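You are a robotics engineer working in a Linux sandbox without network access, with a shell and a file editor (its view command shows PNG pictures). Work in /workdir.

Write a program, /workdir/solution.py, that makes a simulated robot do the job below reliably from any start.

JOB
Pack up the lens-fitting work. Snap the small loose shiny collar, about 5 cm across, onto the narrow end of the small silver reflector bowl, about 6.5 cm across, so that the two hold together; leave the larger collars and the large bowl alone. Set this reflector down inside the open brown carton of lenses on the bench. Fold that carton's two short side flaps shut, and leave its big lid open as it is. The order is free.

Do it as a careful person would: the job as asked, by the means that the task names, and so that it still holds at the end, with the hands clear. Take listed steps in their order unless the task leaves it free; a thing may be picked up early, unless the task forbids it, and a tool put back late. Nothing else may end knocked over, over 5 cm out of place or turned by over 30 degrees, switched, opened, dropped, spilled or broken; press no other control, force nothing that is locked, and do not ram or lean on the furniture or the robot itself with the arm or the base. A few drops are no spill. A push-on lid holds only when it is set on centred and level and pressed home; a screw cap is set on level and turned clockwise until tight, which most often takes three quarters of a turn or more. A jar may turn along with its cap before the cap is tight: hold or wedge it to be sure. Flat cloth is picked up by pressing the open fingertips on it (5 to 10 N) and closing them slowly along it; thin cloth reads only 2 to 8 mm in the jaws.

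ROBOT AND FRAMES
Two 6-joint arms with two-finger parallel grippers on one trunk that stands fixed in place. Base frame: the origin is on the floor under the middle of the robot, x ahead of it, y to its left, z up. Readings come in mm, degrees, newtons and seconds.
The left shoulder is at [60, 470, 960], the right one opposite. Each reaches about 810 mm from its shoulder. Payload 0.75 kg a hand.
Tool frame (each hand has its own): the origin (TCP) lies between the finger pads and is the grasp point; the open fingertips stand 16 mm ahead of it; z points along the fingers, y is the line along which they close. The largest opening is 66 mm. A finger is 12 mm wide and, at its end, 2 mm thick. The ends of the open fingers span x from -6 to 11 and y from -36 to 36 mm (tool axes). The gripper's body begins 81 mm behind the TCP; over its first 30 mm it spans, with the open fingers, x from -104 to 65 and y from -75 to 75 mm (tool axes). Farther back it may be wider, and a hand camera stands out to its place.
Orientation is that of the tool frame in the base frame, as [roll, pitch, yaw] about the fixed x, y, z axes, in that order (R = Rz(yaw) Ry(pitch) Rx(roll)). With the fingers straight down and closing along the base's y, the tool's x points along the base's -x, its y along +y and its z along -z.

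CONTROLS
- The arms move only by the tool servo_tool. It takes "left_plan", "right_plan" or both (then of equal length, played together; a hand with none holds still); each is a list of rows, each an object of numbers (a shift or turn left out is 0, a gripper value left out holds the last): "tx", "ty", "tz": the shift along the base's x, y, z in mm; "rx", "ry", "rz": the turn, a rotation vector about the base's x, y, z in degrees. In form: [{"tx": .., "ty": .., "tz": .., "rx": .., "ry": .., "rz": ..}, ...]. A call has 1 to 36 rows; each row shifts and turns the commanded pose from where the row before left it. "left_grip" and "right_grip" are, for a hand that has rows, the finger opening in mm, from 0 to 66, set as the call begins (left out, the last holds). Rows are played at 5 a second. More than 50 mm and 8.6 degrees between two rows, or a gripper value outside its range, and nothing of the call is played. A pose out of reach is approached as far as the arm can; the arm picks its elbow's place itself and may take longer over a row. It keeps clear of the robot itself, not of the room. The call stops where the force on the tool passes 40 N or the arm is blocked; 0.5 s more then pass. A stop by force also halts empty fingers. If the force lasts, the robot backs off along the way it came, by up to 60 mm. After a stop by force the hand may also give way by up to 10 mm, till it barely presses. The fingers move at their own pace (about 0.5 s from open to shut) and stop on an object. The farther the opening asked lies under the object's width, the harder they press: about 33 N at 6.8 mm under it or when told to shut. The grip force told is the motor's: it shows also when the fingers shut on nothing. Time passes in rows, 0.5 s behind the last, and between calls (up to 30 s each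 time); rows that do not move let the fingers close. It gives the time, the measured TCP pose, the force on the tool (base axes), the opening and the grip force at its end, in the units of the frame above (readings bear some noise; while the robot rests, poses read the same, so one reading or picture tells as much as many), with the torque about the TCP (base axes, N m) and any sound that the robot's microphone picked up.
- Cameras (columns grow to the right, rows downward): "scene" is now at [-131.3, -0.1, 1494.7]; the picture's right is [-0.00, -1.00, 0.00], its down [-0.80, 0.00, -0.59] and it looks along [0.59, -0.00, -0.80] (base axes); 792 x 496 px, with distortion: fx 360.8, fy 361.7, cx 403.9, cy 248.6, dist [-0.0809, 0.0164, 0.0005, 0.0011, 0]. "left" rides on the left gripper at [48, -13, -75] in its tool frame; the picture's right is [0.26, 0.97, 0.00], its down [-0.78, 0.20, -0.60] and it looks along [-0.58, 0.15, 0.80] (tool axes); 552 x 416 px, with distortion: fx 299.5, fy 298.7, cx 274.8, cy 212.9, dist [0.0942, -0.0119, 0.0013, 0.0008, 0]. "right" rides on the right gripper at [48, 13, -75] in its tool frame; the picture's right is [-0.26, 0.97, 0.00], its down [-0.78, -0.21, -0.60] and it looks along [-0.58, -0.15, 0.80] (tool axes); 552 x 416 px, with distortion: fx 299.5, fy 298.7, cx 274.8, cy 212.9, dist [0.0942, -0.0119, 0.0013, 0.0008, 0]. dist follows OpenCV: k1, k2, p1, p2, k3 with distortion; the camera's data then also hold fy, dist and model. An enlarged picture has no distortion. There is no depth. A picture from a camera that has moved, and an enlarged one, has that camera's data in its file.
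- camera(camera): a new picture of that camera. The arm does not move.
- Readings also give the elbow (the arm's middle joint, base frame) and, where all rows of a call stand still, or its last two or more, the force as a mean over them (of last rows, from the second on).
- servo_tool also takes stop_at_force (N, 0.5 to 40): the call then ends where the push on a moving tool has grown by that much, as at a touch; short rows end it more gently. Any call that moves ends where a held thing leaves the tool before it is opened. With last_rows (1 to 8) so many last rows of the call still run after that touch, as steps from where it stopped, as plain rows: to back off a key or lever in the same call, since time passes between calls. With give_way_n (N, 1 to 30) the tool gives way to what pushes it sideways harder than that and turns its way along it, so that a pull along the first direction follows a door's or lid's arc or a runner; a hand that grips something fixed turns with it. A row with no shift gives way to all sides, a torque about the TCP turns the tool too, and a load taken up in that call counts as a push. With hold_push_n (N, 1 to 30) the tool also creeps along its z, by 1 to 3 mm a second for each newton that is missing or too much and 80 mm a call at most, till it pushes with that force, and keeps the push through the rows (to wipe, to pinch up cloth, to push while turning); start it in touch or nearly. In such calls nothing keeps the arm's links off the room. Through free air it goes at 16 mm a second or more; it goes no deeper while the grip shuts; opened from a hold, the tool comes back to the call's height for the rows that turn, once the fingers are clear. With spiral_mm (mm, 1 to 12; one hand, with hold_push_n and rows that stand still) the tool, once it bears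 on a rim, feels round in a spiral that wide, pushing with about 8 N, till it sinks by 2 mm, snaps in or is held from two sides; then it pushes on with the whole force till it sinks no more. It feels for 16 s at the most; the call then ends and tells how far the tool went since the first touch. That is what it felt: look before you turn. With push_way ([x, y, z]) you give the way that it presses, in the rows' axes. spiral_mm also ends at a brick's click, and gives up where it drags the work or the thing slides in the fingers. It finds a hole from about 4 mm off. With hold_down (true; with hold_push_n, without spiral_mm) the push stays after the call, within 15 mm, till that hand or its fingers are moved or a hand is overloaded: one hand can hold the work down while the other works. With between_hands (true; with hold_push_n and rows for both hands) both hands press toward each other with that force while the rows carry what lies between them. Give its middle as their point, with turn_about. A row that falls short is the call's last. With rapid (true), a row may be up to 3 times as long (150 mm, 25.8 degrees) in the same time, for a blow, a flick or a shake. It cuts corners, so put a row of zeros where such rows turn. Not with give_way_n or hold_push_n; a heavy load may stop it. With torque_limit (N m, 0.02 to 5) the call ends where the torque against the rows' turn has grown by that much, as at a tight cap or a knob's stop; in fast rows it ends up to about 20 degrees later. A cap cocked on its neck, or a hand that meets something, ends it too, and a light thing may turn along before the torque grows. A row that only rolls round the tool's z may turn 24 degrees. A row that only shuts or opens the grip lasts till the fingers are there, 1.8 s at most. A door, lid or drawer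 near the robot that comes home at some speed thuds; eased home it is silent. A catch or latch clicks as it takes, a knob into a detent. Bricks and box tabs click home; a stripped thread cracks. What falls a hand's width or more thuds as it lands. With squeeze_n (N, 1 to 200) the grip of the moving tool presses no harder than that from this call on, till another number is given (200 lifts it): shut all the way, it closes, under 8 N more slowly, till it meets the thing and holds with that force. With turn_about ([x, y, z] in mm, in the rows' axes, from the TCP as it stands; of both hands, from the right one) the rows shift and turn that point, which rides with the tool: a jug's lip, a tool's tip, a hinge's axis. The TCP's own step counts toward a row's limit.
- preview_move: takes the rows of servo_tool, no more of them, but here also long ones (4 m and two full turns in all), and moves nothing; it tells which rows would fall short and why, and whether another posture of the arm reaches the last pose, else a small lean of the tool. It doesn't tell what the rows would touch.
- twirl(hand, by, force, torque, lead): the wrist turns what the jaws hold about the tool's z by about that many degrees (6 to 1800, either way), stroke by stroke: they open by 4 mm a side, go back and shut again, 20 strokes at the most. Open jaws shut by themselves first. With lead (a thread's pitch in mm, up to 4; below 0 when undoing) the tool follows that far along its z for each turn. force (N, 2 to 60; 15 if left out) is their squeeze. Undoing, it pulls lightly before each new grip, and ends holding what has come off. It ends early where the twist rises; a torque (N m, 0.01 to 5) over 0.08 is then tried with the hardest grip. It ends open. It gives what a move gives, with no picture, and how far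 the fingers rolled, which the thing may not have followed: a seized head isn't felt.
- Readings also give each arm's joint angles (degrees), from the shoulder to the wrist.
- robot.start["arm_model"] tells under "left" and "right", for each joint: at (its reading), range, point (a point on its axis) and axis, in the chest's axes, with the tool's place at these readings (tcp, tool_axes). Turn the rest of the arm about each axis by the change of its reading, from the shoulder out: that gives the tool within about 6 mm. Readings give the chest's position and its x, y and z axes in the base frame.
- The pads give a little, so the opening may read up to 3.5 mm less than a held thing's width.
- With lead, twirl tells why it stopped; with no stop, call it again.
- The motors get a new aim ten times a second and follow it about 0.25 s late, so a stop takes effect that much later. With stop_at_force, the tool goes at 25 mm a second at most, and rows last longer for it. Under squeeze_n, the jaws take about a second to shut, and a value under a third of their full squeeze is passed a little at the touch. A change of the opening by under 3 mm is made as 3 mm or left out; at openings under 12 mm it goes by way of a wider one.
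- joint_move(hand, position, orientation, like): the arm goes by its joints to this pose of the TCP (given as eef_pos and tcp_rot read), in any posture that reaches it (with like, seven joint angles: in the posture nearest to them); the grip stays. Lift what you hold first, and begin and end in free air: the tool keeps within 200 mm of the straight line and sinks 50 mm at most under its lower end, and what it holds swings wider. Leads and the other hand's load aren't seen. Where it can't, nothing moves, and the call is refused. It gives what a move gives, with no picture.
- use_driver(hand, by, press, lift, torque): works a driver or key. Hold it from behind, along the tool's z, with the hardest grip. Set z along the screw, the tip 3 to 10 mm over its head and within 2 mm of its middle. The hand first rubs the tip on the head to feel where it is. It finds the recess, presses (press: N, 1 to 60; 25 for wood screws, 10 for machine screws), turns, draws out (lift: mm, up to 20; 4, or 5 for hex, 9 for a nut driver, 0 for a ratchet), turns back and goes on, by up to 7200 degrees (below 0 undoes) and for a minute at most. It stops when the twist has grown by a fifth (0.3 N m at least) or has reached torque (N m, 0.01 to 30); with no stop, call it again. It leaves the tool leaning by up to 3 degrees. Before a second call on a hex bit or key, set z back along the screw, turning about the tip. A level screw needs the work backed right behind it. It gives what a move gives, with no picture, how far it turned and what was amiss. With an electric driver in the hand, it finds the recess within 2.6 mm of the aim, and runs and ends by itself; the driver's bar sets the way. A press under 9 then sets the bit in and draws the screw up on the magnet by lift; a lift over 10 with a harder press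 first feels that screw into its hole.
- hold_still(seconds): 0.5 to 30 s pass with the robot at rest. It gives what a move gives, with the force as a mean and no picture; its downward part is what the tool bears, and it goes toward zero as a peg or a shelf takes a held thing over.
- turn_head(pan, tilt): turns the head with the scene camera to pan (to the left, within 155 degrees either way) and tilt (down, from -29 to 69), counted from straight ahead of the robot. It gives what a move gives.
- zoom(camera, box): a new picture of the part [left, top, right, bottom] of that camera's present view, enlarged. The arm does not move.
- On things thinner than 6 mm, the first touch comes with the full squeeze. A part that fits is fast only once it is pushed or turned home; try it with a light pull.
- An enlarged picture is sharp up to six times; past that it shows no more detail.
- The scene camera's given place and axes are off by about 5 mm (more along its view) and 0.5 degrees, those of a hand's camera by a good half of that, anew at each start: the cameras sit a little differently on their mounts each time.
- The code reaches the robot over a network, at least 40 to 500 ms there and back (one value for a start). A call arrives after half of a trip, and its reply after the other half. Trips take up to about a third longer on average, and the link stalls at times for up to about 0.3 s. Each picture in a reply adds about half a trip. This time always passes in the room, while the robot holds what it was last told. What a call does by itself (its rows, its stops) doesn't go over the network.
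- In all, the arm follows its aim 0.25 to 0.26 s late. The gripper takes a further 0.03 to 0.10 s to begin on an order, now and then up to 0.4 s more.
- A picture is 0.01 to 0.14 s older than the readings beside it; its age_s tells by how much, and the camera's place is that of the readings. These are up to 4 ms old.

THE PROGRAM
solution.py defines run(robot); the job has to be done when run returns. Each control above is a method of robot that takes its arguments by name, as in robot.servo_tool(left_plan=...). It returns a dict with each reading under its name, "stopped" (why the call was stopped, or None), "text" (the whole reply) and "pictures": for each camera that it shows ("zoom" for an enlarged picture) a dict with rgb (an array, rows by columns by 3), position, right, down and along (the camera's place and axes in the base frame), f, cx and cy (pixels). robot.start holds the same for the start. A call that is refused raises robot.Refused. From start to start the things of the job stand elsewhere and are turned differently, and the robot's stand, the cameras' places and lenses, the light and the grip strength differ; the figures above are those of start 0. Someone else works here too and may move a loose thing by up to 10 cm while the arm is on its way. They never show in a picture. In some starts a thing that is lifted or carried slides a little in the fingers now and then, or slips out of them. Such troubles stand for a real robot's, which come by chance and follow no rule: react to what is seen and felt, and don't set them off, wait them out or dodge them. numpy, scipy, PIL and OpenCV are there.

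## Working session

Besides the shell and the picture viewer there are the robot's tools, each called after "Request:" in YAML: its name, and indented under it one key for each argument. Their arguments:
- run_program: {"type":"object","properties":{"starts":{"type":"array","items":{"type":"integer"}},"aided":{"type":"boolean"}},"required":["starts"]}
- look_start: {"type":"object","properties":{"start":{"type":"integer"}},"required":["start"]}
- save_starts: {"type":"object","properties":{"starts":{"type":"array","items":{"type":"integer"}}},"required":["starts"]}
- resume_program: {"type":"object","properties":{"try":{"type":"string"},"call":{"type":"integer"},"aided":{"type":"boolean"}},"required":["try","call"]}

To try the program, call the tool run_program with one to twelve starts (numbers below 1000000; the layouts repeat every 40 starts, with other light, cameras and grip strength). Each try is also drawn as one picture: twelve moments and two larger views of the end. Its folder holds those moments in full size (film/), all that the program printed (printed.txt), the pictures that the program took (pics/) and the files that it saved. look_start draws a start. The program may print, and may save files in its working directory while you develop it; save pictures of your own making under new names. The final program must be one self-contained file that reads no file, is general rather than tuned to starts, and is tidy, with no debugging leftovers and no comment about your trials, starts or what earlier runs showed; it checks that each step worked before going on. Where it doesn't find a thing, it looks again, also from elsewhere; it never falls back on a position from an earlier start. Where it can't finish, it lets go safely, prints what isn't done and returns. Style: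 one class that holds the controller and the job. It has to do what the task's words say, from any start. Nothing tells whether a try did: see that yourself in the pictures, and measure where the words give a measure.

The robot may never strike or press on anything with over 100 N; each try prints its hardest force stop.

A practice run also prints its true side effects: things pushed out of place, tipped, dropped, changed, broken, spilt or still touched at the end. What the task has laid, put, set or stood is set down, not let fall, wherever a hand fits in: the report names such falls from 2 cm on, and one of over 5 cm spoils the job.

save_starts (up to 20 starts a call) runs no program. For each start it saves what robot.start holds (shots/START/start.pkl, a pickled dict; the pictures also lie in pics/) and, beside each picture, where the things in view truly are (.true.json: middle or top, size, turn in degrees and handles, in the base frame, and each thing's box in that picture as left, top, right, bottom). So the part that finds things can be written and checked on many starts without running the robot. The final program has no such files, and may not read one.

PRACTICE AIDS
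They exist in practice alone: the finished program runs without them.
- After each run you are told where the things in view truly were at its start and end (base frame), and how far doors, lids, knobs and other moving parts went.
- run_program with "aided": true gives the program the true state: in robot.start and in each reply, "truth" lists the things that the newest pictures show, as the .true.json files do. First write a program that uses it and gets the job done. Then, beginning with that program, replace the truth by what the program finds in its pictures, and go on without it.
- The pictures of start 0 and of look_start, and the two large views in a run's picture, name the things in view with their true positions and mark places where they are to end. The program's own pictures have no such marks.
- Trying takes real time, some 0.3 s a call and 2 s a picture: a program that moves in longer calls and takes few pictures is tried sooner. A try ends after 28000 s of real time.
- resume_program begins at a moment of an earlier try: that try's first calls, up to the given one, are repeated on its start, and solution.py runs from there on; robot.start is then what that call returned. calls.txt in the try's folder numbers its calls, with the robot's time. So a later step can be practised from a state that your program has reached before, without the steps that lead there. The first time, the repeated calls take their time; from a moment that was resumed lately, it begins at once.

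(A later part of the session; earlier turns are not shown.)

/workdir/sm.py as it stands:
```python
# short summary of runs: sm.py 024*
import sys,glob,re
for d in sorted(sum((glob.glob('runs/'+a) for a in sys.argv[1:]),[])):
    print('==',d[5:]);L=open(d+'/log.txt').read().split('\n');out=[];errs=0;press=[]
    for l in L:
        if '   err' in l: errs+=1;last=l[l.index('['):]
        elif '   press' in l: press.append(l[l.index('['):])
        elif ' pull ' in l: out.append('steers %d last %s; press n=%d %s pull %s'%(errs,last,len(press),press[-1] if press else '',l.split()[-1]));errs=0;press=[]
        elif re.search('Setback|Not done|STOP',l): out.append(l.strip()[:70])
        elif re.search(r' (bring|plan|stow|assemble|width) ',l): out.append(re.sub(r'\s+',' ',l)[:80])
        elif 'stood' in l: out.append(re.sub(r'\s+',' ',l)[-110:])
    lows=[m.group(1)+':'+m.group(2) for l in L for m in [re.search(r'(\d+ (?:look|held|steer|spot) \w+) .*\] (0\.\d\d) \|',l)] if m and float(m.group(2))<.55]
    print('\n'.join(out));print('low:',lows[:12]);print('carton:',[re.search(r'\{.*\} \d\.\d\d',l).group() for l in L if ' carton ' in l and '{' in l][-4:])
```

Request:
run_program:
  starts: [25,27,3,4,5,7,8,9]
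  aided: true

```text
start 25: the program ran to its end; ended at 657 s after 360 calls; force stops 0; side effects: none; picture: runs/026_start25/film.png
truly, at the start (base frame, mm): lens carton top [462.0, -68.0, 764.0], turned -90.0 degrees; right dust flap middle [428.0, -255.0, 870.0], turned to 196.1 degrees (shut 0.0, open 190.0); left dust flap middle [495.0, 121.0, 869.0], turned to 193.4 degrees (shut 0.0, open 190.0); lens carton lid middle [330.0, -44.0, 819.0], turned to 232.2 degrees (shut 0.0, open 190.0); tuck flap middle [263.0, -33.0, 754.0], turned to 38.0 degrees (shut 0.0, open 100.0); lens carton middle [462.0, -68.0, 820.0], turned -100.0 degrees; tissue paper middle [434.0, -50.0, 786.0], its own corners [[410.0, -20.0, 779.0], [407.0, -75.0, 792.0], [457.0, -77.0, 796.0], [460.0, -22.0, 780.0]], 100% lying open; tissue paper middle [470.0, -110.0, 793.0], its own corners [[427.0, -94.0, 793.0], [444.0, -148.0, 792.0], [512.0, -126.0, 791.0], [495.0, -72.0, 793.0]], 100% lying open; tissue paper middle [470.0, -160.0, 790.0], its own corners [[425.0, -136.0, 798.0], [431.0, -182.0, 770.0], [515.0, -185.0, 785.0], [509.0, -129.0, 788.0]], 92% lying open; tissue paper middle [473.0, -166.0, 794.0], its own corners [[437.0, -136.0, 799.0], [430.0, -187.0, 788.0], [509.0, -192.0, 778.0], [516.0, -146.0, 800.0]], 94% lying open; tissue paper middle [487.0, -25.0, 786.0], its own corners [[444.0, 13.0, 784.0], [438.0, -47.0, 800.0], [531.0, -63.0, 790.0], [538.0, 1.0, 785.0]], 96% lying open; tissue paper middle [494.0, -26.0, 790.0], its own corners [[489.0, 25.0, 788.0], [442.0, -23.0, 790.0], [500.0, -75.0, 793.0], [546.0, -30.0, 785.0]], 99% lying open; lens middle [511.0, -101.0, 790.0], turned -21.0 degrees; tissue paper middle [488.0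, -20.0, 782.0], its own corners [[432.0, -7.0, 778.0], [463.0, -66.0, 799.0], [545.0, -35.0, 784.0], [514.0, 29.0, 774.0]], 99% lying open; lens middle [511.0, -104.0, 787.0], turned -67.0 degrees; lens middle [512.0, -103.0, 784.0], turned -72.0 degrees
truly, at the end (base frame, mm): reflector bowl middle [485.0, -109.0, 809.0], turned -178.0 degrees; right dust flap middle [443.0, -172.0, 882.0], turned to -0.0 degrees (shut 0.0, open 190.0); left dust flap middle [481.0, 38.0, 880.0], turned to -0.0 degrees (shut 0.0, open 190.0); right direction switch middle [504.0, -418.0, 1143.0], slid to -0.0 (shut 0.0, open 10.0); electric screwdriver middle [526.0, -405.0, 1085.0], turned -60.0 degrees; right start lever middle [538.0, -426.0, 1057.0], turned to -0.0 degrees (shut 0.0, open 4.0); right torque collar middle [525.0, -405.0, 971.0], turned to 60.0 degrees (shut 0.0, open 200.0); right driver bit middle [524.0, -405.0, 917.0], turned to -0.0 degrees (shut 0.0, open 360.0); tissue paper middle [463.0, -315.0, 762.0], its own corners [[424.0, -296.0, 762.0], [445.0, -355.0, 762.0], [503.0, -333.0, 762.0], [482.0, -275.0, 762.0]], 100% lying open
truly, parts that move: right dust flap turns from 0 (shut) to 190 (open) degrees: 196.1 at the start, -0 to 197.6 on the way, -0 at the end; left dust flap turns from 0 (shut) to 190 (open) degrees: 193.4 at the start, -0 to 193.4 on the way, -0 at the end; lens carton lid turns from 0 (shut) to 190 (open) degrees: 232.2 at the start, 232.2 to 234.3 on the way, 234.3 at the end; tuck flap turns from 0 (shut) to 100 (open) degrees: 38 at the start, 38 to 38.5 on the way, 38.5 at the end; right direction switch slides from 0 (shut) to 10 (open) mm: -0 at the start, -0 to -0 on the way, -0 at the end; right torque collar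 turns from 0 (shut) to 200 (open) degrees: 60 at the start, 60 to 60 on the way, 60 at the end; right driver bit turns from 0 (shut) to 360 (open) degrees: -0 at the start, -0 to -0 on the way, -0 at the end; right start lever turns from 0 (shut) to 4 (open) degrees: -0 at the start, -0 to -0 on the way, -0 at the end
head [-10.8  -0.4   0.5] flaps {1: 0.0, -1: 4.0} skew [array([-2.4,  0.5, -0. ]), array([ 0.5,  0.9, -0. ])] {'left': array([ 0. ,  0. , -1.1]), 'right': array([-1.6, -7.5,  0.5])}

start 27: the program ran to its end; ended at 537 s after 354 calls; force stops 0; side effects: none; picture: runs/026_start27/film.png
truly, at the start (base frame, mm): reflector bowl middle [604.0, 317.0, 776.0], turned 47.0 degrees; lens carton top [512.0, -118.0, 764.0], turned -90.0 degrees; right dust flap middle [478.0, -305.0, 870.0], turned to 196.1 degrees (shut 0.0, open 190.0); left dust flap middle [545.0, 71.0, 869.0], turned to 193.4 degrees (shut 0.0, open 190.0); lens carton lid middle [380.0, -94.0, 819.0], turned to 232.2 degrees (shut 0.0, open 190.0); tuck flap middle [313.0, -83.0, 754.0], turned to 38.0 degrees (shut 0.0, open 100.0); lens carton middle [512.0, -118.0, 820.0], turned -100.0 degrees; tissue paper middle [484.0, -100.0, 786.0], its own corners [[460.0, -70.0, 779.0], [457.0, -125.0, 792.0], [507.0, -127.0, 796.0], [510.0, -72.0, 780.0]], 100% lying open; tissue paper middle [520.0, -160.0, 793.0], its own corners [[477.0, -144.0, 793.0], [494.0, -198.0, 792.0], [562.0, -176.0, 791.0], [545.0, -122.0, 793.0]], 100% lying open; tissue paper middle [520.0, -210.0, 790.0], its own corners [[475.0, -186.0, 798.0], [481.0, -232.0, 770.0], [565.0, -235.0, 785.0], [559.0, -179.0, 788.0]], 92% lying open; tissue paper middle [523.0, -216.0,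 794.0], its own corners [[487.0, -186.0, 799.0], [480.0, -237.0, 788.0], [559.0, -242.0, 778.0], [566.0, -196.0, 800.0]], 94% lying open; tissue paper middle [537.0, -75.0, 786.0], its own corners [[494.0, -37.0, 784.0], [488.0, -97.0, 800.0], [581.0, -113.0, 790.0], [588.0, -49.0, 785.0]], 96% lying open; tissue paper middle [544.0, -76.0, 790.0], its own corners [[539.0, -25.0, 788.0], [492.0, -73.0, 790.0], [550.0, -125.0, 793.0], [596.0, -80.0, 785.0]], 99% lying open; lens middle [561.0, -151.0, 790.0], turned -21.0 degrees; lens middle [561.0, -154.0, 787.0], turned -67.0 degrees; tissue paper middle [538.0, -70.0, 782.0], its own corners [[482.0, -57.0, 778.0], [513.0, -116.0, 799.0], [595.0, -85.0, 784.0], [564.0, -21.0, 774.0]], 99% lying open
truly, at the end (base frame, mm): reflector bowl middle [536.0, -177.0, 809.0], turned 6.0 degrees; right dust flap middle [493.0, -222.0, 882.0], turned to -0.0 degrees (shut 0.0, open 190.0); left dust flap middle [530.0, -12.0, 880.0], turned to -0.0 degrees (shut 0.0, open 190.0); right direction switch middle [554.0, -468.0, 1143.0], slid to -0.0 (shut 0.0, open 10.0); electric screwdriver middle [576.0, -455.0, 1085.0], turned -60.0 degrees; right start lever middle [588.0, -476.0, 1057.0], turned to -0.0 degrees (shut 0.0, open 4.0); right torque collar middle [575.0, -455.0, 971.0], turned to 60.0 degrees (shut 0.0, open 200.0); right driver bit middle [574.0, -455.0, 917.0], turned to -0.0 degrees (shut 0.0, open 360.0); tissue paper middle [513.0, -365.0, 762.0], its own corners [[474.0, -346.0, 762.0], [495.0, -405.0, 762.0], [553.0, -383.0, 762.0], [532.0, -325.0, 762.0]], 100% lying open; lens carton lid middle [381.0, -94.0, 817.0], turned to 234.0 degrees (shut 0.0, open 190.0)
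truly, parts that move: right dust flap turns from 0 (shut) to 190 (open) degrees: 196.1 at the start, -0 to 197.4 on the way, -0 at the end; left dust flap turns from 0 (shut) to 190 (open) degrees: 193.4 at the start, -0 to 193.4 on the way, -0 at the end; lens carton lid turns from 0 (shut) to 190 (open) degrees: 232.2 at the start, 232.2 to 234 on the way, 234 at the end; tuck flap turns from 0 (shut) to 100 (open) degrees: 38 at the start, 38 to 38 on the way, 38 at the end; right direction switch slides from 0 (shut) to 10 (open) mm: -0 at the start, -0 to -0 on the way, -0 at the end; right torque collar turns from 0 (shut) to 200 (open) degrees: 60 at the start, 60 to 60 on the way, 60 at the end; right driver bit turns from 0 (shut) to 360 (open) degrees: -0 at the start, -0 to -0 on the way, -0 at the end; right start lever turns from 0 (shut) to 4 (open) degrees: -0 at the start, -0 to -0 on the way, -0 at the end
Setback: the bowl is not where it was seen
head [-7.3  9.7 14. ] flaps {1: 0.0, -1: 0.0} skew [array([ 0.6, -0.1, -0. ]), array([1.6, 0.6, 0. ])] {'left': array([0. , 0. , 2.7]), 'right': array([ 0.2, -2.8,  4.3])}

start 3: the program ran to its end; ended at 460 s after 329 calls; force stops 0; side effects: none; picture: runs/026_start3/film.png
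truly, at the start (base frame, mm): reflector bowl middle [648.0, 245.0, 776.0], turned 24.0 degrees; lens carton top [462.0, -68.0, 764.0], turned -90.0 degrees; right dust flap middle [428.0, -255.0, 870.0], turned to 196.1 degrees (shut 0.0, open 190.0); left dust flap middle [495.0, 121.0, 869.0], turned to 193.4 degrees (shut 0.0, open 190.0); lens carton lid middle [330.0, -44.0, 819.0], turned to 232.2 degrees (shut 0.0, open 190.0); tuck flap middle [263.0, -33.0, 754.0], turned to 38.0 degrees (shut 0.0, open 100.0); lens carton middle [462.0, -68.0, 820.0], turned -100.0 degrees; tissue paper middle [434.0, -50.0, 786.0], its own corners [[410.0, -20.0, 779.0], [407.0, -75.0, 792.0], [457.0, -77.0, 796.0], [460.0, -22.0, 780.0]], 100% lying open; tissue paper middle [470.0, -110.0, 793.0], its own corners [[427.0, -94.0, 793.0], [444.0, -148.0, 792.0], [512.0, -126.0, 791.0], [495.0, -72.0, 793.0]], 100% lying open; tissue paper middle [470.0, -160.0, 790.0], its own corners [[425.0, -136.0, 798.0], [431.0, -182.0, 770.0], [515.0, -185.0, 785.0], [509.0, -129.0, 788.0]], 92% lying open; tissue paper middle [473.0, -166.0, 794.0], its own corners [[437.0, -136.0, 799.0], [430.0, -187.0, 788.0], [509.0, -192.0, 778.0], [516.0, -146.0, 800.0]], 94% lying open; tissue paper middle [487.0, -25.0, 786.0], its own corners [[444.0, 13.0, 784.0], [438.0, -47.0, 800.0], [531.0, -63.0, 790.0], [538.0, 1.0, 785.0]], 96% lying open; tissue paper middle [494.0, -26.0, 790.0], its own corners [[489.0, 25.0, 788.0], [442.0, -23.0, 790.0], [500.0, -75.0, 793.0], [546.0, -30.0, 785.0]], 99% lying open; lens middle [511.0, -101.0, 790.0], turned -21.0 degrees; lens middle [511.0, -104.0, 787.0], turned -67.0 degrees; tissue paper middle [488.0, -20.0, 782.0], its own corners [[432.0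, -7.0, 778.0], [463.0, -66.0, 799.0], [545.0, -35.0, 784.0], [514.0, 29.0, 774.0]], 99% lying open
truly, at the end (base frame, mm): reflector bowl middle [481.0, -117.0, 809.0], turned -177.0 degrees; right dust flap middle [443.0, -172.0, 882.0], turned to -0.0 degrees (shut 0.0, open 190.0); left dust flap middle [481.0, 38.0, 880.0], turned to -0.0 degrees (shut 0.0, open 190.0); right direction switch middle [504.0, -418.0, 1143.0], slid to -0.0 (shut 0.0, open 10.0); electric screwdriver middle [526.0, -405.0, 1085.0], turned -60.0 degrees; right start lever middle [538.0, -426.0, 1057.0], turned to -0.0 degrees (shut 0.0, open 4.0); right torque collar middle [525.0, -405.0, 971.0], turned to 60.0 degrees (shut 0.0, open 200.0); right driver bit middle [524.0, -405.0, 917.0], turned to -0.0 degrees (shut 0.0, open 360.0); tissue paper middle [463.0, -315.0, 762.0], its own corners [[424.0, -296.0, 762.0], [445.0, -355.0, 762.0], [503.0, -333.0, 762.0], [482.0, -275.0, 762.0]], 100% lying open
truly, parts that move: right dust flap turns from 0 (shut) to 190 (open) degrees: 196.1 at the start, -0 to 197.2 on the way, -0 at the end; left dust flap turns from 0 (shut) to 190 (open) degrees: 193.4 at the start, -0 to 193.4 on the way, -0 at the end; lens carton lid turns from 0 (shut) to 190 (open) degrees: 232.2 at the start, 232.2 to 233.7 on the way, 233.7 at the end; tuck flap turns from 0 (shut) to 100 (open) degrees: 38 at the start, 38 to 38.4 on the way, 38.4 at the end; right direction switch slides from 0 (shut) to 10 (open) mm: -0 at the start, -0 to -0 on the way, -0 at the end; right torque collar turns from 0 (shut) to 200 (open) degrees: 60 at the start, 60 to 60 on the way, 60 at the end; right driver bit turns from 0 (shut) to 360 (open) degrees: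 -0 at the start, -0 to -0 on the way, -0 at the end; right start lever turns from 0 (shut) to 4 (open) degrees: -0 at the start, -0 to -0 on the way, -0 at the end
head [-2.4 -9.6  8. ] flaps {1: 2.0, -1: 0.0} skew [array([-2.1,  2.2,  0.1]), array([-0.1,  0.3,  0. ])] {'left': array([ 0. ,  0. , -2.1]), 'right': array([-0.2, -5. , -2.3])}

start 4: the program ran to its end; ended at 498 s after 296 calls; force stops 0; side effects: none; picture: runs/026_start4/film.png
truly, at the start (base frame, mm): reflector bowl middle [555.0, 371.0, 776.0], turned -59.0 degrees; lens carton top [462.0, -68.0, 764.0], turned -90.0 degrees; right dust flap middle [428.0, -255.0, 870.0], turned to 196.1 degrees (shut 0.0, open 190.0); left dust flap middle [495.0, 121.0, 869.0], turned to 193.4 degrees (shut 0.0, open 190.0); lens carton lid middle [330.0, -44.0, 819.0], turned to 232.2 degrees (shut 0.0, open 190.0); reflector collar middle [460.0, 260.0, 774.0], turned -90.0 degrees; tuck flap middle [263.0, -33.0, 754.0], turned to 38.0 degrees (shut 0.0, open 100.0); lens carton middle [462.0, -68.0, 820.0], turned -100.0 degrees; tissue paper middle [434.0, -50.0, 786.0], its own corners [[410.0, -20.0, 779.0], [407.0, -75.0, 792.0], [457.0, -77.0, 796.0], [460.0, -22.0, 780.0]], 100% lying open; lens middle [465.0, -94.0, 792.0], turned -88.0 degrees; tissue paper middle [470.0, -110.0, 793.0], its own corners [[427.0, -94.0, 793.0], [444.0, -148.0, 792.0], [512.0, -126.0, 791.0], [495.0, -72.0, 793.0]], 100% lying open; lens middle [465.0, -95.0, 789.0], turned -33.0 degrees; lens middle [463.0, -96.0, 787.0], turned -14.0 degrees; lens middle [463.0, -96.0, 784.0], turned -63.0 degrees; lens middle [464.0, -96.0, 781.0], turned -71.0 degrees; tissue paper middle [510.0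, 256.0, 762.0], its own corners [[501.0, 253.0, 764.0], [506.0, 247.0, 760.0], [519.0, 258.0, 760.0], [513.0, 265.0, 760.0]], 100% lying open
truly, at the end (base frame, mm): reflector bowl middle [486.0, -113.0, 809.0], turned -171.0 degrees; lens carton top [463.0, -67.0, 764.0], turned -90.0 degrees; right dust flap middle [444.0, -171.0, 882.0], turned to -0.0 degrees (shut 0.0, open 190.0); left dust flap middle [481.0, 39.0, 880.0], turned to -0.0 degrees (shut 0.0, open 190.0); right direction switch middle [504.0, -418.0, 1143.0], slid to -0.0 (shut 0.0, open 10.0); electric screwdriver middle [526.0, -405.0, 1085.0], turned -60.0 degrees; right start lever middle [538.0, -426.0, 1057.0], turned to -0.0 degrees (shut 0.0, open 4.0); right torque collar middle [525.0, -405.0, 971.0], turned to 60.0 degrees (shut 0.0, open 200.0); right driver bit middle [524.0, -405.0, 917.0], turned to -0.0 degrees (shut 0.0, open 360.0); tissue paper middle [463.0, -315.0, 762.0], its own corners [[424.0, -296.0, 762.0], [445.0, -355.0, 762.0], [503.0, -333.0, 762.0], [482.0, -275.0, 762.0]], 100% lying open
truly, parts that move: right dust flap turns from 0 (shut) to 190 (open) degrees: 196.1 at the start, -0 to 197.5 on the way, -0 at the end; left dust flap turns from 0 (shut) to 190 (open) degrees: 193.4 at the start, -0 to 193.4 on the way, -0 at the end; lens carton lid turns from 0 (shut) to 190 (open) degrees: 232.2 at the start, 232.2 to 234 on the way, 234 at the end; tuck flap turns from 0 (shut) to 100 (open) degrees: 38 at the start, 38 to 38.5 on the way, 38.5 at the end; right direction switch slides from 0 (shut) to 10 (open) mm: -0 at the start, -0 to -0 on the way, -0 at the end; right torque collar turns from 0 (shut) to 200 (open) degrees: 60 at the start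, 60 to 60 on the way, 60 at the end; right driver bit turns from 0 (shut) to 360 (open) degrees: -0 at the start, -0 to -0 on the way, -0 at the end; right start lever turns from 0 (shut) to 4 (open) degrees: -0 at the start, -0 to -0 on the way, -0 at the end
head [-6.4 -3.6 12.3] flaps {1: 0.0, -1: 2.0} skew [array([ 1.7, -0.4, -0. ]), array([-2.8, -4.4, -0. ])] {'left': array([0., 0., 1.]), 'right': array([-4.8,  8. , -4.9])}

start 5: the program ran to its end; ended at 471 s after 350 calls; force stops 0; side effects: none; picture: runs/026_start5/film.png
truly, at the start (base frame, mm): reflector bowl middle [651.0, 177.0, 776.0], turned 21.0 degrees; lens carton top [462.0, -68.0, 764.0], turned -90.0 degrees; right dust flap middle [428.0, -255.0, 870.0], turned to 196.1 degrees (shut 0.0, open 190.0); left dust flap middle [495.0, 121.0, 869.0], turned to 193.4 degrees (shut 0.0, open 190.0); lens carton lid middle [330.0, -44.0, 819.0], turned to 232.2 degrees (shut 0.0, open 190.0); tuck flap middle [263.0, -33.0, 754.0], turned to 38.0 degrees (shut 0.0, open 100.0); lens carton middle [462.0, -68.0, 820.0], turned -100.0 degrees; tissue paper middle [434.0, -50.0, 786.0], its own corners [[410.0, -20.0, 779.0], [407.0, -75.0, 792.0], [457.0, -77.0, 796.0], [460.0, -22.0, 780.0]], 100% lying open; tissue paper middle [470.0, -110.0, 793.0], its own corners [[427.0, -94.0, 793.0], [444.0, -148.0, 792.0], [512.0, -126.0, 791.0], [495.0, -72.0, 793.0]], 100% lying open; tissue paper middle [470.0, -160.0, 790.0], its own corners [[425.0, -136.0, 798.0], [431.0, -182.0, 770.0], [515.0, -185.0, 785.0], [509.0, -129.0, 788.0]], 92% lying open; tissue paper middle [473.0, -166.0, 794.0], its own corners [[437.0, -136.0, 799.0], [430.0, -187.0, 788.0], [509.0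, -192.0, 778.0], [516.0, -146.0, 800.0]], 94% lying open; tissue paper middle [487.0, -25.0, 786.0], its own corners [[444.0, 13.0, 784.0], [438.0, -47.0, 800.0], [531.0, -63.0, 790.0], [538.0, 1.0, 785.0]], 96% lying open; tissue paper middle [494.0, -26.0, 790.0], its own corners [[489.0, 25.0, 788.0], [442.0, -23.0, 790.0], [500.0, -75.0, 793.0], [546.0, -30.0, 785.0]], 99% lying open; lens middle [511.0, -101.0, 790.0], turned -21.0 degrees; tissue paper middle [488.0, -20.0, 782.0], its own corners [[432.0, -7.0, 778.0], [463.0, -66.0, 799.0], [545.0, -35.0, 784.0], [514.0, 29.0, 774.0]], 99% lying open; lens middle [511.0, -104.0, 787.0], turned -67.0 degrees
truly, at the end (base frame, mm): reflector bowl middle [484.0, -97.0, 809.0], turned -177.0 degrees; right dust flap middle [443.0, -172.0, 882.0], turned to -0.0 degrees (shut 0.0, open 190.0); left dust flap middle [480.0, 38.0, 880.0], turned to -0.0 degrees (shut 0.0, open 190.0); right direction switch middle [504.0, -418.0, 1143.0], slid to -0.0 (shut 0.0, open 10.0); electric screwdriver middle [526.0, -405.0, 1085.0], turned -60.0 degrees; right start lever middle [538.0, -426.0, 1057.0], turned to -0.0 degrees (shut 0.0, open 4.0); right torque collar middle [525.0, -405.0, 971.0], turned to 60.0 degrees (shut 0.0, open 200.0); right driver bit middle [524.0, -405.0, 917.0], turned to -0.0 degrees (shut 0.0, open 360.0); tissue paper middle [463.0, -315.0, 762.0], its own corners [[424.0, -296.0, 762.0], [445.0, -355.0, 762.0], [503.0, -333.0, 762.0], [482.0, -275.0, 762.0]], 100% lying open
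truly, parts that move: right dust flap turns from 0 (shut) to 190 (open) degrees: 196.1 at the start, -0 to 197.2 on the way, -0 at the end; left dust flap turns from 0 (shut) to 190 (open) degrees: 193.4 at the start, -0 to 193.4 on the way, -0 at the end; lens carton lid turns from 0 (shut) to 190 (open) degrees: 232.2 at the start, 232.2 to 233.7 on the way, 233.7 at the end; tuck flap turns from 0 (shut) to 100 (open) degrees: 38 at the start, 38 to 38.4 on the way, 38.4 at the end; right direction switch slides from 0 (shut) to 10 (open) mm: -0 at the start, -0 to -0 on the way, -0 at the end; right torque collar turns from 0 (shut) to 200 (open) degrees: 60 at the start, 60 to 60 on the way, 60 at the end; right driver bit turns from 0 (shut) to 360 (open) degrees: -0 at the start, -0 to -0 on the way, -0 at the end; right start lever turns from 0 (shut) to 4 (open) degrees: -0 at the start, -0 to -0 on the way, -0 at the end
head [-8.3  2.1 10.6] flaps {1: 0.0, -1: 4.0} skew [array([0.4, 2. , 0. ]), array([ 0.5,  0.5, -0. ])] {'left': array([ 0. ,  0. , -2.1]), 'right': array([-1.4, -6.5,  1.7])}

start 7: the program ran to its end; ended at 440 s after 329 calls; force stops 0; side effects: none; picture: runs/026_start7/film.png
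truly, at the start (base frame, mm): reflector bowl middle [628.0, 255.0, 776.0], turned 66.0 degrees; lens carton top [412.0, -118.0, 764.0], turned -90.0 degrees; right dust flap middle [378.0, -305.0, 870.0], turned to 196.1 degrees (shut 0.0, open 190.0); left dust flap middle [445.0, 71.0, 869.0], turned to 193.4 degrees (shut 0.0, open 190.0); lens carton lid middle [280.0, -94.0, 819.0], turned to 232.2 degrees (shut 0.0, open 190.0); lens middle [355.0, -184.0, 790.0], turned -83.0 degrees; lens middle [357.0, -184.0, 787.0], turned -76.0 degrees; lens carton middle [412.0, -117.0, 820.0], turned -100.0 degrees; lens middle [357.0, -185.0, 784.0], turned -87.0 degrees; lens middle [365.0, -135.0, 787.0], turned -73.0 degrees; lens middle [355.0, -183.0, 781.0], turned -23.0 degrees; lens middle [365.0, -137.0, 784.0], turned -78.0 degrees; lens middle [356.0, -185.0, 778.0], turned -66.0 degrees; lens middle [366.0, -135.0, 781.0], turned -77.0 degrees; tissue paper middle [420.0, -160.0, 793.0], its own corners [[377.0, -144.0, 793.0], [394.0, -198.0, 792.0], [462.0, -175.0, 791.0], [445.0, -122.0, 793.0]], 100% lying open; lens middle [339.0, -229.0, 779.0], turned -59.0 degrees
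truly, at the end (base frame, mm): reflector bowl middle [426.0, -149.0, 809.0], turned -169.0 degrees; right dust flap middle [394.0, -219.0, 882.0], turned to -0.0 degrees (shut 0.0, open 190.0); left dust flap middle [431.0, -9.0, 880.0], turned to -0.0 degrees (shut 0.0, open 190.0); electric screwdriver middle [476.0, -455.0, 1085.0], turned -60.0 degrees; right start lever middle [488.0, -476.0, 1057.0], turned to -0.0 degrees (shut 0.0, open 4.0); right torque collar middle [475.0, -455.0, 971.0], turned to 60.0 degrees (shut 0.0, open 200.0); right driver bit middle [475.0, -455.0, 917.0], turned to -0.0 degrees (shut 0.0, open 360.0); tissue paper middle [414.0, -365.0, 762.0], its own corners [[374.0, -346.0, 762.0], [395.0, -405.0, 762.0], [453.0, -383.0, 762.0], [432.0, -325.0, 762.0]], 100% lying open; lens middle [357.0, -180.0, 790.0], turned -82.0 degrees; lens middle [359.0, -181.0, 787.0], turned -76.0 degrees; lens middle [358.0, -182.0, 784.0], turned -87.0 degrees; tissue paper middle [425.0, -213.0, 793.0], its own corners [[389.0, -184.0, 799.0], [382.0, -235.0, 787.0], [461.0, -239.0, 778.0], [468.0, -193.0, 800.0]], 93% lying open; tissue paper middle [422.0, -207.0, 790.0], its own corners [[377.0, -184.0, 797.0], [383.0, -230.0, 770.0], [467.0, -232.0, 785.0], [461.0, -176.0, 788.0]], 93% lying open; reflector collar middle [427.0, -149.0, 832.0], turned 122.0 degrees; lens carton lid middle [283.0, -92.0, 817.0], turned to 233.8 degrees (shut 0.0, open 190.0); tissue paper middle [420.0, -157.0, 793.0], its own corners [[378.0, -142.0, 792.0], [395.0, -195.0, 792.0], [463.0, -172.0, 792.0], [445.0, -120.0, 791.0]], 100% lying open
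truly, parts that move: right dust flap turns from 0 (shut) to 190 (open) degrees: 196.1 at the start, -0 to 197.3 on the way, -0 at the end; left dust flap turns from 0 (shut) to 190 (open) degrees: 193.4 at the start, -0 to 193.4 on the way, -0 at the end; lens carton lid turns from 0 (shut) to 190 (open) degrees: 232.2 at the start, 232.2 to 233.8 on the way, 233.8 at the end; right torque collar turns from 0 (shut) to 200 (open) degrees: 60 at the start, 60 to 60 on the way, 60 at the end; right driver bit turns from 0 (shut) to 360 (open) degrees: -0 at the start, -0 to -0 on the way, -0 at the end; right direction switch slides from 0 (shut) to 10 (open) mm: -0 at the start, -0 to -0 on the way, -0 at the end; right start lever turns from 0 (shut) to 4 (open) degrees: -0 at the start, -0 to -0 on the way, -0 at the end
head [ 7.9 -7.6 12.1] flaps {1: 2.0, -1: 2.0} skew [array([-2.5,  1.5, -0. ]), array([2. , 0.9, 0. ])] {'left': array([ 0. ,  0. , -1.5]), 'right': array([-0.6, -5.5,  1.4])}

start 8: the program ran to its end; ended at 534 s after 312 calls; force stops 0; side effects: none; picture: runs/026_start8/film.png
truly, at the start (base frame, mm): reflector bowl middle [538.0, 168.0, 776.0], turned 70.0 degrees; lens carton top [412.0, -118.0, 764.0], turned -90.0 degrees; right dust flap middle [378.0, -305.0, 870.0], turned to 196.1 degrees (shut 0.0, open 190.0); left dust flap middle [445.0, 71.0, 869.0], turned to 193.4 degrees (shut 0.0, open 190.0); electric screwdriver middle [476.0, -455.0, 1085.0], turned -60.0 degrees; right torque collar middle [475.0, -455.0, 971.0], turned to 60.0 degrees (shut 0.0, open 200.0); lens middle [355.0, -184.0, 790.0], turned -83.0 degrees; tissue paper middle [423.0, -216.0, 794.0], its own corners [[387.0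, -186.0, 799.0], [380.0, -237.0, 788.0], [459.0, -242.0, 778.0], [466.0, -196.0, 800.0]], 94% lying open; lens middle [357.0, -184.0, 787.0], turned -76.0 degrees; tissue paper middle [420.0, -210.0, 790.0], its own corners [[375.0, -186.0, 798.0], [381.0, -232.0, 770.0], [465.0, -235.0, 785.0], [459.0, -179.0, 788.0]], 92% lying open; lens middle [357.0, -185.0, 784.0], turned -87.0 degrees; tissue paper middle [420.0, -160.0, 793.0], its own corners [[377.0, -144.0, 793.0], [394.0, -198.0, 792.0], [462.0, -176.0, 791.0], [445.0, -122.0, 793.0]], 100% lying open; lens middle [339.0, -229.0, 779.0], turned -59.0 degrees; lens middle [355.0, -184.0, 781.0], turned -23.0 degrees; lens carton lid middle [280.0, -94.0, 819.0], turned to 232.2 degrees (shut 0.0, open 190.0); lens carton middle [412.0, -118.0, 820.0], turned -100.0 degrees
truly, at the end (base frame, mm): reflector bowl middle [425.0, -149.0, 809.0], turned -179.0 degrees; right dust flap middle [394.0, -221.0, 882.0], turned to -0.0 degrees (shut 0.0, open 190.0); left dust flap middle [430.0, -11.0, 880.0], turned to -0.0 degrees (shut 0.0, open 190.0); right direction switch middle [454.0, -468.0, 1143.0], slid to -0.0 (shut 0.0, open 10.0); electric screwdriver middle [476.0, -455.0, 1085.0], turned -60.0 degrees; right start lever middle [488.0, -476.0, 1057.0], turned to -0.0 degrees (shut 0.0, open 4.0); right torque collar middle [475.0, -455.0, 971.0], turned to 60.0 degrees (shut 0.0, open 200.0); right driver bit middle [474.0, -455.0, 917.0], turned to -0.0 degrees (shut 0.0, open 360.0); tissue paper middle [413.0, -365.0, 762.0], its own corners [[374.0, -346.0, 762.0], [395.0, -405.0, 762.0], [453.0, -383.0, 762.0], [432.0, -325.0, 762.0]], 100% lying open; lens middle [356.0, -182.0, 790.0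], turned -82.0 degrees; lens middle [358.0, -183.0, 787.0], turned -76.0 degrees; lens middle [358.0, -184.0, 784.0], turned -87.0 degrees; tissue paper middle [423.0, -216.0, 793.0], its own corners [[388.0, -187.0, 800.0], [380.0, -237.0, 787.0], [460.0, -243.0, 778.0], [466.0, -196.0, 800.0]], 94% lying open; lens middle [356.0, -182.0, 781.0], turned -23.0 degrees; tissue paper middle [420.0, -210.0, 790.0], its own corners [[375.0, -187.0, 796.0], [382.0, -232.0, 769.0], [466.0, -234.0, 785.0], [459.0, -179.0, 789.0]], 91% lying open; lens middle [357.0, -184.0, 778.0], turned -66.0 degrees
truly, parts that move: right dust flap turns from 0 (shut) to 190 (open) degrees: 196.1 at the start, -0 to 197.5 on the way, -0 at the end; left dust flap turns from 0 (shut) to 190 (open) degrees: 193.4 at the start, -0 to 193.4 on the way, -0 at the end; right torque collar turns from 0 (shut) to 200 (open) degrees: 60 at the start, 60 to 60 on the way, 60 at the end; lens carton lid turns from 0 (shut) to 190 (open) degrees: 232.2 at the start, 232.2 to 233.1 on the way, 233.1 at the end; right driver bit turns from 0 (shut) to 360 (open) degrees: -0 at the start, -0 to -0 on the way, -0 at the end; right direction switch slides from 0 (shut) to 10 (open) mm: -0 at the start, -0 to -0 on the way, -0 at the end; right start lever turns from 0 (shut) to 4 (open) degrees: -0 at the start, -0 to -0 on the way, -0 at the end
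Setback: the bowl is not where it was seen
head [ -6.6 -13.8   4. ] flaps {1: 4.0, -1: 4.0} skew [array([0.6, 2.2, 0. ]), array([ 1.4,  0.8, -0. ])] {'left': array([ 0. ,  0. , -1.9]), 'right': array([-2.7, -7.8,  2.7])}

start 9: the program ran to its end; ended at 451 s after 284 calls; force stops 0; side effects: none; picture: runs/026_start9/film.png
truly, at the start (base frame, mm): reflector bowl middle [560.0, 334.0, 776.0], turned 160.0 degrees; lens carton top [412.0, -68.0, 764.0], turned -90.0 degrees; right dust flap middle [378.0, -255.0, 870.0], turned to 196.1 degrees (shut 0.0, open 190.0); left dust flap middle [445.0, 121.0, 869.0], turned to 193.4 degrees (shut 0.0, open 190.0); reflector collar middle [410.0, 260.0, 774.0], turned -90.0 degrees; lens carton lid middle [280.0, -44.0, 819.0], turned to 232.2 degrees (shut 0.0, open 190.0); tissue paper middle [460.0, 256.0, 762.0], its own corners [[451.0, 253.0, 764.0], [456.0, 247.0, 760.0], [469.0, 258.0, 760.0], [463.0, 265.0, 760.0]], 100% lying open; lens middle [383.0, 60.0, 777.0], turned -22.0 degrees; lens middle [382.0, 59.0, 774.0], turned -54.0 degrees; lens middle [385.0, 59.0, 771.0], turned -63.0 degrees; lens middle [385.0, 60.0, 768.0], turned -42.0 degrees; lens middle [355.0, -134.0, 790.0], turned -83.0 degrees; lens middle [357.0, -134.0, 787.0], turned -76.0 degrees; lens middle [365.0, -85.0, 787.0], turned -73.0 degrees; lens middle [357.0, -135.0, 784.0], turned -87.0 degrees; lens middle [365.0, -87.0, 784.0], turned -78.0 degrees
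truly, at the end (base frame, mm): reflector bowl middle [436.0, -116.0, 809.0], turned 2.0 degrees; lens carton top [415.0, -65.0, 764.0], turned -89.0 degrees; right dust flap middle [397.0, -169.0, 882.0], turned to -0.0 degrees (shut 0.0, open 190.0); left dust flap middle [432.0, 42.0, 880.0], turned to -0.0 degrees (shut 0.0, open 190.0); right direction switch middle [454.0, -418.0, 1143.0], slid to -0.0 (shut 0.0, open 10.0); electric screwdriver middle [476.0, -405.0, 1085.0], turned -60.0 degrees; right start lever middle [488.0, -426.0, 1057.0], turned to -0.0 degrees (shut 0.0, open 4.0); right torque collar middle [475.0, -405.0, 971.0], turned to 60.0 degrees (shut 0.0, open 200.0); right driver bit middle [474.0, -405.0, 917.0], turned to -0.0 degrees (shut 0.0, open 360.0); tissue paper middle [413.0, -315.0, 762.0], its own corners [[374.0, -296.0, 762.0], [395.0, -355.0, 762.0], [453.0, -333.0, 762.0], [432.0, -275.0, 762.0]], 100% lying open; tissue paper middle [425.0, -163.0, 792.0], its own corners [[388.0, -133.0, 794.0], [383.0, -186.0, 793.0], [462.0, -190.0, 781.0], [468.0, -140.0, 790.0]], 100% lying open; tissue paper middle [422.0, -158.0, 789.0], its own corners [[377.0, -134.0, 793.0], [383.0, -184.0, 775.0], [468.0, -182.0, 785.0], [461.0, -124.0, 789.0]], 97% lying open; tissue paper middle [460.0, 256.0, 762.0], its own corners [[451.0, 253.0, 764.0], [456.0, 247.0, 760.0], [469.0, 258.0, 760.0], [463.0, 265.0, 760.0]], 100% lying open; reflector collar middle [437.0, -117.0, 832.0], turned 113.0 degrees
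truly, parts that move: right dust flap turns from 0 (shut) to 190 (open) degrees: 196.1 at the start, -0 to 197.3 on the way, -0 at the end; left dust flap turns from 0 (shut) to 190 (open) degrees: 193.4 at the start, -0 to 193.4 on the way, -0 at the end; lens carton lid turns from 0 (shut) to 190 (open) degrees: 232.2 at the start, 232.2 to 233.8 on the way, 233.8 at the end; right direction switch slides from 0 (shut) to 10 (open) mm: -0 at the start, -0 to -0 on the way, -0 at the end; right torque collar turns from 0 (shut) to 200 (open) degrees: 60 at the start, 60 to 60 on the way, 60 at the end; right driver bit turns from 0 (shut) to 360 (open) degrees: -0 at the start, -0 to -0 on the way, -0 at the end; right start lever turns from 0 (shut) to 4 (open) degrees: -0 at the start, -0 to -0 on the way, -0 at the end
head [-9.1 -4.5 -0.8] flaps {1: 2.0, -1: 0.0} skew [array([-1.3,  1.1,  0. ]), array([ 1.9, -0.6, -0. ])] {'left': array([ 0. ,  0. , -0.9]), 'right': array([-3.3, -0.9,  5.1])}
```

```bash
cd /workdir && cp solution.py good3.py; python3 sm.py '026*' | cut -c1-170; for d in runs/026*; do grep 'spot reflector' $d/log.txt | tail -1 | cut -c1-150; done
```

```text
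== 026_start25
#84 width 57.0
#86 bring 27.0 [-90.9 30. ] -99.72 [518.3 341. 760. ]
4.1 2.8 1.5 0.6 0.5 0.2 -0.1 0.0 #100 stood [518. 337.8 761.9]
#119 assemble -7.33 [12.4 0. ]
#129 width 50.2
steers 9 last [ 0.3  0.2 -0. ]; press n=6 [ 0.8  0.8 -4. ] [-16.6, 6.6, 26.7] pull 0.88
-0.1 0.4 2.0 1.8 1.0 0.2 1.7 0.4 2.0 1.2 #174 stood [522.7 342.8 760.8]
#187 plan [-47.9 20. ] [51.1 30. ] 40.49 [28.8 20. ]
#201 width 51.7
-1.4 3.2 2.9 1.8 3.9 0.7 0.8 1.3 1.7 0.0 0.0 0.1 0.1 0.0 #224 stood [461.1 25.2 876.8]
#251 width 52.1
#253 stow [ 30. -30. -93.5] -10 30 16.14
 1.9 0.6 -0.1 1.1 1.2 1.6 2.0 0.3 0.8 2.3 3.6 0.8 0.9 0.9 0.2 0.1 0.1 0.3 0.7 #283 stood [ 481.6 -103.6 796. ]
low: ['43 spot reflector:0.40', '47 spot reflector:0.36']
carton: ['{1: 2.0, -1: 195.0} 0.91', '{1: 0.0, -1: 195.0} 0.91', '{1: 2.0, -1: 2.0} 0.91', '{1: 0.0, -1: 4.0} 0.91']
== 026_start27
#85 width 56.8
#87 bring 27.0 [-43.2 5. ] 77.71 [532.2 384.3 760. ]
1.2 2.6 3.0 1.9 #96 stood [531.8 384.9 760.8]
Setback: the bowl is not where it was seen
#129 assemble -13.21 [-13.6 0. ]
#142 width 50.3
steers 8 last [-0.1  0.4 -0.3]; press n=4 [ 0.8  0.6 -3.6] [10.3, -2.1, 16.2] pull 0.79
0.5 2.7 1.7 2.6 3.4 #180 stood [589.2 380.1 760.3]
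#193 plan [-47.3 35. ] [44.8 30. ] 43.97 [30.7 35. ]
#202 width 51.5
2.1 3.1 3.9 0.6 0.1 0.5 0.1 0.1 #216 stood [514.1 -22.9 882.5]
#241 width 51.7
#243 stow [ 30.1 -50. -93.5] -10 30 16.19
0.4 2.0 1.9 0.2 0.5 1.5 0.0 2.2 -0.2 1.2 1.8 3.4 0.3 0.4 0.4 1.1 -0.2 0.2 0.8 #272 stood [ 537.3 -168.1 799.5]
low: ['13 look bowl:0.10']
carton: ['{1: 0.0, -1: 195.0} 0.93', '{1: 0.0, -1: 195.0} 0.93', '{1: 0.0, -1: 0.0} 0.93', '{1: 0.0, -1: 0.0} 0.93']
== 026_start3
#79 width 56.9
#81 bring 27.0 [-65. 30.] -102.98 [520.3 346.8 760. ]
2.8 1.3 2.4 1.3 #90 stood [522.7 344.9 761.4]
#106 assemble -14.61 [-23.9 0. ]
#118 width 51.2
steers 8 last [0.1 0.6 1. ]; press n=4 [ 1.3  0.8 -2.9] [-1.9, 0.8, 20.3] pull 0.84
0.1 1.1 2.8 0.0 0.2 1.1 1.1 1.7 1.3 0.4 #156 stood [528.4 344.6 761.1]
#169 plan [-48.1 20. ] [50.7 30. ] 40.61 [25.3 20. ]
#179 width 50.2
1.0 4.4 1.0 2.0 2.6 1.4 0.1 0.1 0.0 0.0 0.0 #196 stood [462.8 19.2 877.4]
#220 width 51.5
#222 stow [ 30. -50. -93.5] -10 30 16.19
0 2.1 1.6 1.0 0.1 -0.3 2.3 3.0 3.2 3.6 2.8 1.1 0.1 1.5 0.8 0.5 -0.1 -0.1 -0.1 #252 stood [ 482.1 -125.8 789.6]
low: ['42 spot reflector:0.39', '54 spot reflector:0.32']
carton: ['{1: 0.0, -1: 195.0} 0.93', '{1: 0.0, -1: 195.0} 0.93', '{1: 0.0, -1: 0.0} 0.95', '{1: 2.0, -1: 0.0} 0.96']
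== 026_start4
#73 assemble -55.09 [-55.6 0. ]
#87 width 51.5
steers 10 last [-0.1  0.2  0.8]; press n=4 [ 0.6  0.  -2.8] [-7.8, 2.0, 18.9] pull 0.79
0.6 0.9 4.3 2.3 #124 stood [552.5 370.9 761.1]
#136 plan [-47.7 20. ] [50.9 30. ] 40.69 [-15.2 20. ]
#148 width 50.8
3.0 2.4 3.6 2.3 0.2 -0.2 0.0 0.0 #162 stood [463.9 25.1 881.6]
#189 width 50.4
#191 stow [ 30. -50. -93.5] -10 30 16.14
.0 2.6 0.6 1.4 1.9 2.9 2.8 3.3 3.3 2.6 3.4 2.4 2.2 0.3 1.0 0.4 0.2 0.0 0.2 0.5 #220 stood [ 487. -121.9 783.3]
low: []
carton: ['{1: 0.0, -1: 195.0} 0.91', '{1: 0.0, -1: 195.0} 0.91', '{1: 0.0, -1: 0.0} 0.90', '{1: 0.0, -1: 2.0} 0.92']
== 026_start5
#76 width 61.4
#78 bring 16.0 [-26.9 30. ] -64.36 [520.3 334.9 760. ]
2.5 2.3 2.1 2.3 #88 stood [522.1 334.2 761.1]
#106 assemble -5.27 [11.6 0. ]
#117 width 50.4
steers 12 last [-0.2  0.7 -0.3]; press n=7 [ 0.9  0.1 -4.6] [5.8, -1.4, 26.7] pull 0.71
0.8 1.6 2.7 3.1 3.2 #165 stood [522.3 327.7 759.4]
#180 plan [-48.2 20. ] [50.7 25. ] 40.56 [22.6 20. ]
#191 width 51.8
0.5 2.9 -0.3 4.5 -0.1 0.9 0.0 0.1 0.0 0.0 0.1 0.1 #211 stood [462.6 17.7 883.2]
#239 width 50.2
#241 stow [ 30. -29.9 -93.5] -10 30 16.31
 -0.3 2.3 1.4 0.5 0.7 0.7 1.3 -0.1 3.7 2.4 3.5 0.9 0.2 0.5 0.8 -0.3 -0.7 -0.7 #274 stood [ 486.1 -109.3 794.6]
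low: ['8 held bowl:0.52', '9 held bowl:0.46']
carton: ['{1: 0.0, -1: 195.0} 0.94', '{1: 0.0, -1: 195.0} 0.94', '{1: 2.0, -1: 4.0} 0.94', '{1: 0.0, -1: 4.0} 0.95']
== 026_start7
#88 width 56.6
#90 bring 27.0 [-20.9 15. ] -99.87 [510.9 307.1 760. ]
1.9 3.5 3.5 #97 stood [509.7 307.6 760.7]
#114 assemble -19.65 [-20.8 0. ]
#126 width 50.0
steers 15 last [ 0.4  0.4 -0.5]; press n=3 [ 1.4 -0.6 -4.2] [7.6, -1.3, 14.0] pull 0.86
-0.1 0.5 1.8 1.5 0.2 2.0 1.0 0.5 2.0 0.5 0.8 #178 stood [513.7 306.7 760.8]
#191 plan [-54.7 20. ] [51.5 10. ] 36.91 [12.2 20. ]
#205 width 50.2
-1.3 1.6 -0.5 2.0 2.2 1.8 3.3 3.1 -0.2 0.4 0.1 0.2 0.0 0.1 0.0 0.1 #231 stood [413.8 -30.5 879.8]
#256 width 50.5
#258 stow [ 20.1 -30. -93.5] -10 10 27.61
2.6 2.5 0.7 2.2 4.5 1.0 3.6 2.3 0.4 1.4 0.3 0.3 0.3 0.2 0.7 #279 stood [ 429. -156. 795.]
low: ['49 spot reflector:0.49']
carton: ['{1: 0.0, -1: 195.0} 0.92', '{1: 2.0, -1: 195.0} 0.92', '{1: 0.0, -1: 0.0} 0.91', '{1: 2.0, -1: 2.0} 0.92']
== 026_start8
Setback: the bowl is not where it was seen
#92 width 62.4
#94 bring 16.0 [-43. 35.] -135.91 [498.5 275.6 760. ]
1.3 0.8 1.9 2.7 3.9 #105 stood [499.1 276.4 761. ]
#124 assemble -15.94 [-17.1 0. ]
#136 width 50.2
steers 8 last [-0.2 -0.6  0.7]; press n=5 [ 1.6  0.1 -3.2] [1.8, 0.7, 18.6] pull 0.81
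4.0 2.9 4.2 #171 stood [500. 275.2 760.1]
#184 plan [-55. 20.] [51.5 10. ] 36.74 [20.1 20. ]
#194 width 51.0
0.6 2.7 2.7 2.2 0.1 2.9 0.1 -0.2 0.1 0.0 0.0 #211 stood [410.3 -32.1 882. ]
#237 width 51.7
#239 stow [ 20.1 -30.1 -93.5] -10 10 27.61
-0.5 -0.4 2.2 2.9 0.4 1.8 1.5 0.9 2.4 2.2 3.6 1.8 0.8 1.2 0.5 0.2 0.2 0.3 0.6 #264 stood [ 425. -157.5 795.4]
low: ['6 look bowl:0.08', '11 held bowl:0.54']
carton: ['{1: 4.0, -1: 195.0} 0.83', '{1: 4.0, -1: 195.0} 0.84', '{1: 2.0, -1: 2.0} 0.84', '{1: 4.0, -1: 4.0} 0.85']
== 026_start9
#68 assemble -18.96 [-19. 0.]
#83 width 50.2
steers 10 last [-0.2  0.1  0.3]; press n=4 [ 0.2  0.7 -3.7] [-11.2, 3.6, 15.2] pull 0.84
-0.1 0.2 1.7 3.1 3.1 2.5 1.6 #126 stood [561. 333.8 760.1]
#139 plan [-51.7 10. ] [54.6 20. ] 36.86 [17.1 10. ]
#149 width 50.8
2.6 3.3 3.6 4.4 0.5 0.5 0.2 0.1 0.1 #164 stood [411.9 22.6 879.1]
#188 width 51.7
#190 stow [ 30. -50. -93.5] -10 20 22.58
-0.3 1.1 3.6 2.3 3.9 2.6 2.3 0.4 0.3 0.3 1.0 0.2 0.5 0.7 #210 stood [ 435. -122.7 796.8]
low: ['37 spot reflector:0.43']
carton: ['{1: 0.0, -1: 195.0} 0.91', '{1: 0.0, -1: 195.0} 0.92', '{1: 0.0, -1: 0.0} 0.92', '{1: 2.0, -1: 0.0} 0.91']
#302 47 spot reflector [ 515.2 -117.5  759.6] [ 0. -0.] 0.36 | bowl [[485.0, -109.0, 809.0], -179.0, 3]
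#227 37 spot reflector [509.4 -26.3 882.4] [-0. -0.] 0.60 | bowl [[509.0, -29.0, 897.0], 92.0, 1]
#288 54 spot reflector [669.4 465.  761.7] [ 0.2 -1.1] 0.32 | bowl [[480.0, -117.0, 809.0], -177.0, 4]
#172 29 spot reflector [465.9  24.3 879.2] [-0. -0.] 0.64 | bowl [[462.0, 24.0, 897.0], -90.0, 1]
#221 37 spot reflector [466.   20.2 879.7] [-0. -0.] 0.57 | bowl [[464.0, 27.0, 897.0], -90.0, 1]
#290 49 spot reflector [ 421.5 -157.6  798. ] [0. 0.] 0.49 | bowl [[425.0, -152.0, 809.0], -169.0, 2]
#276 44 spot reflector [ 423.3 -156.6  793.6] [0. 0.] 0.57 | bowl [[425.0, -150.0, 809.0], -179.0, 2]
#222 37 spot reflector [ 432.7 -122.5  794.4] [0. 0.] 0.43 | bowl [[433.0, -119.0, 809.0], 2.0, 3]
```

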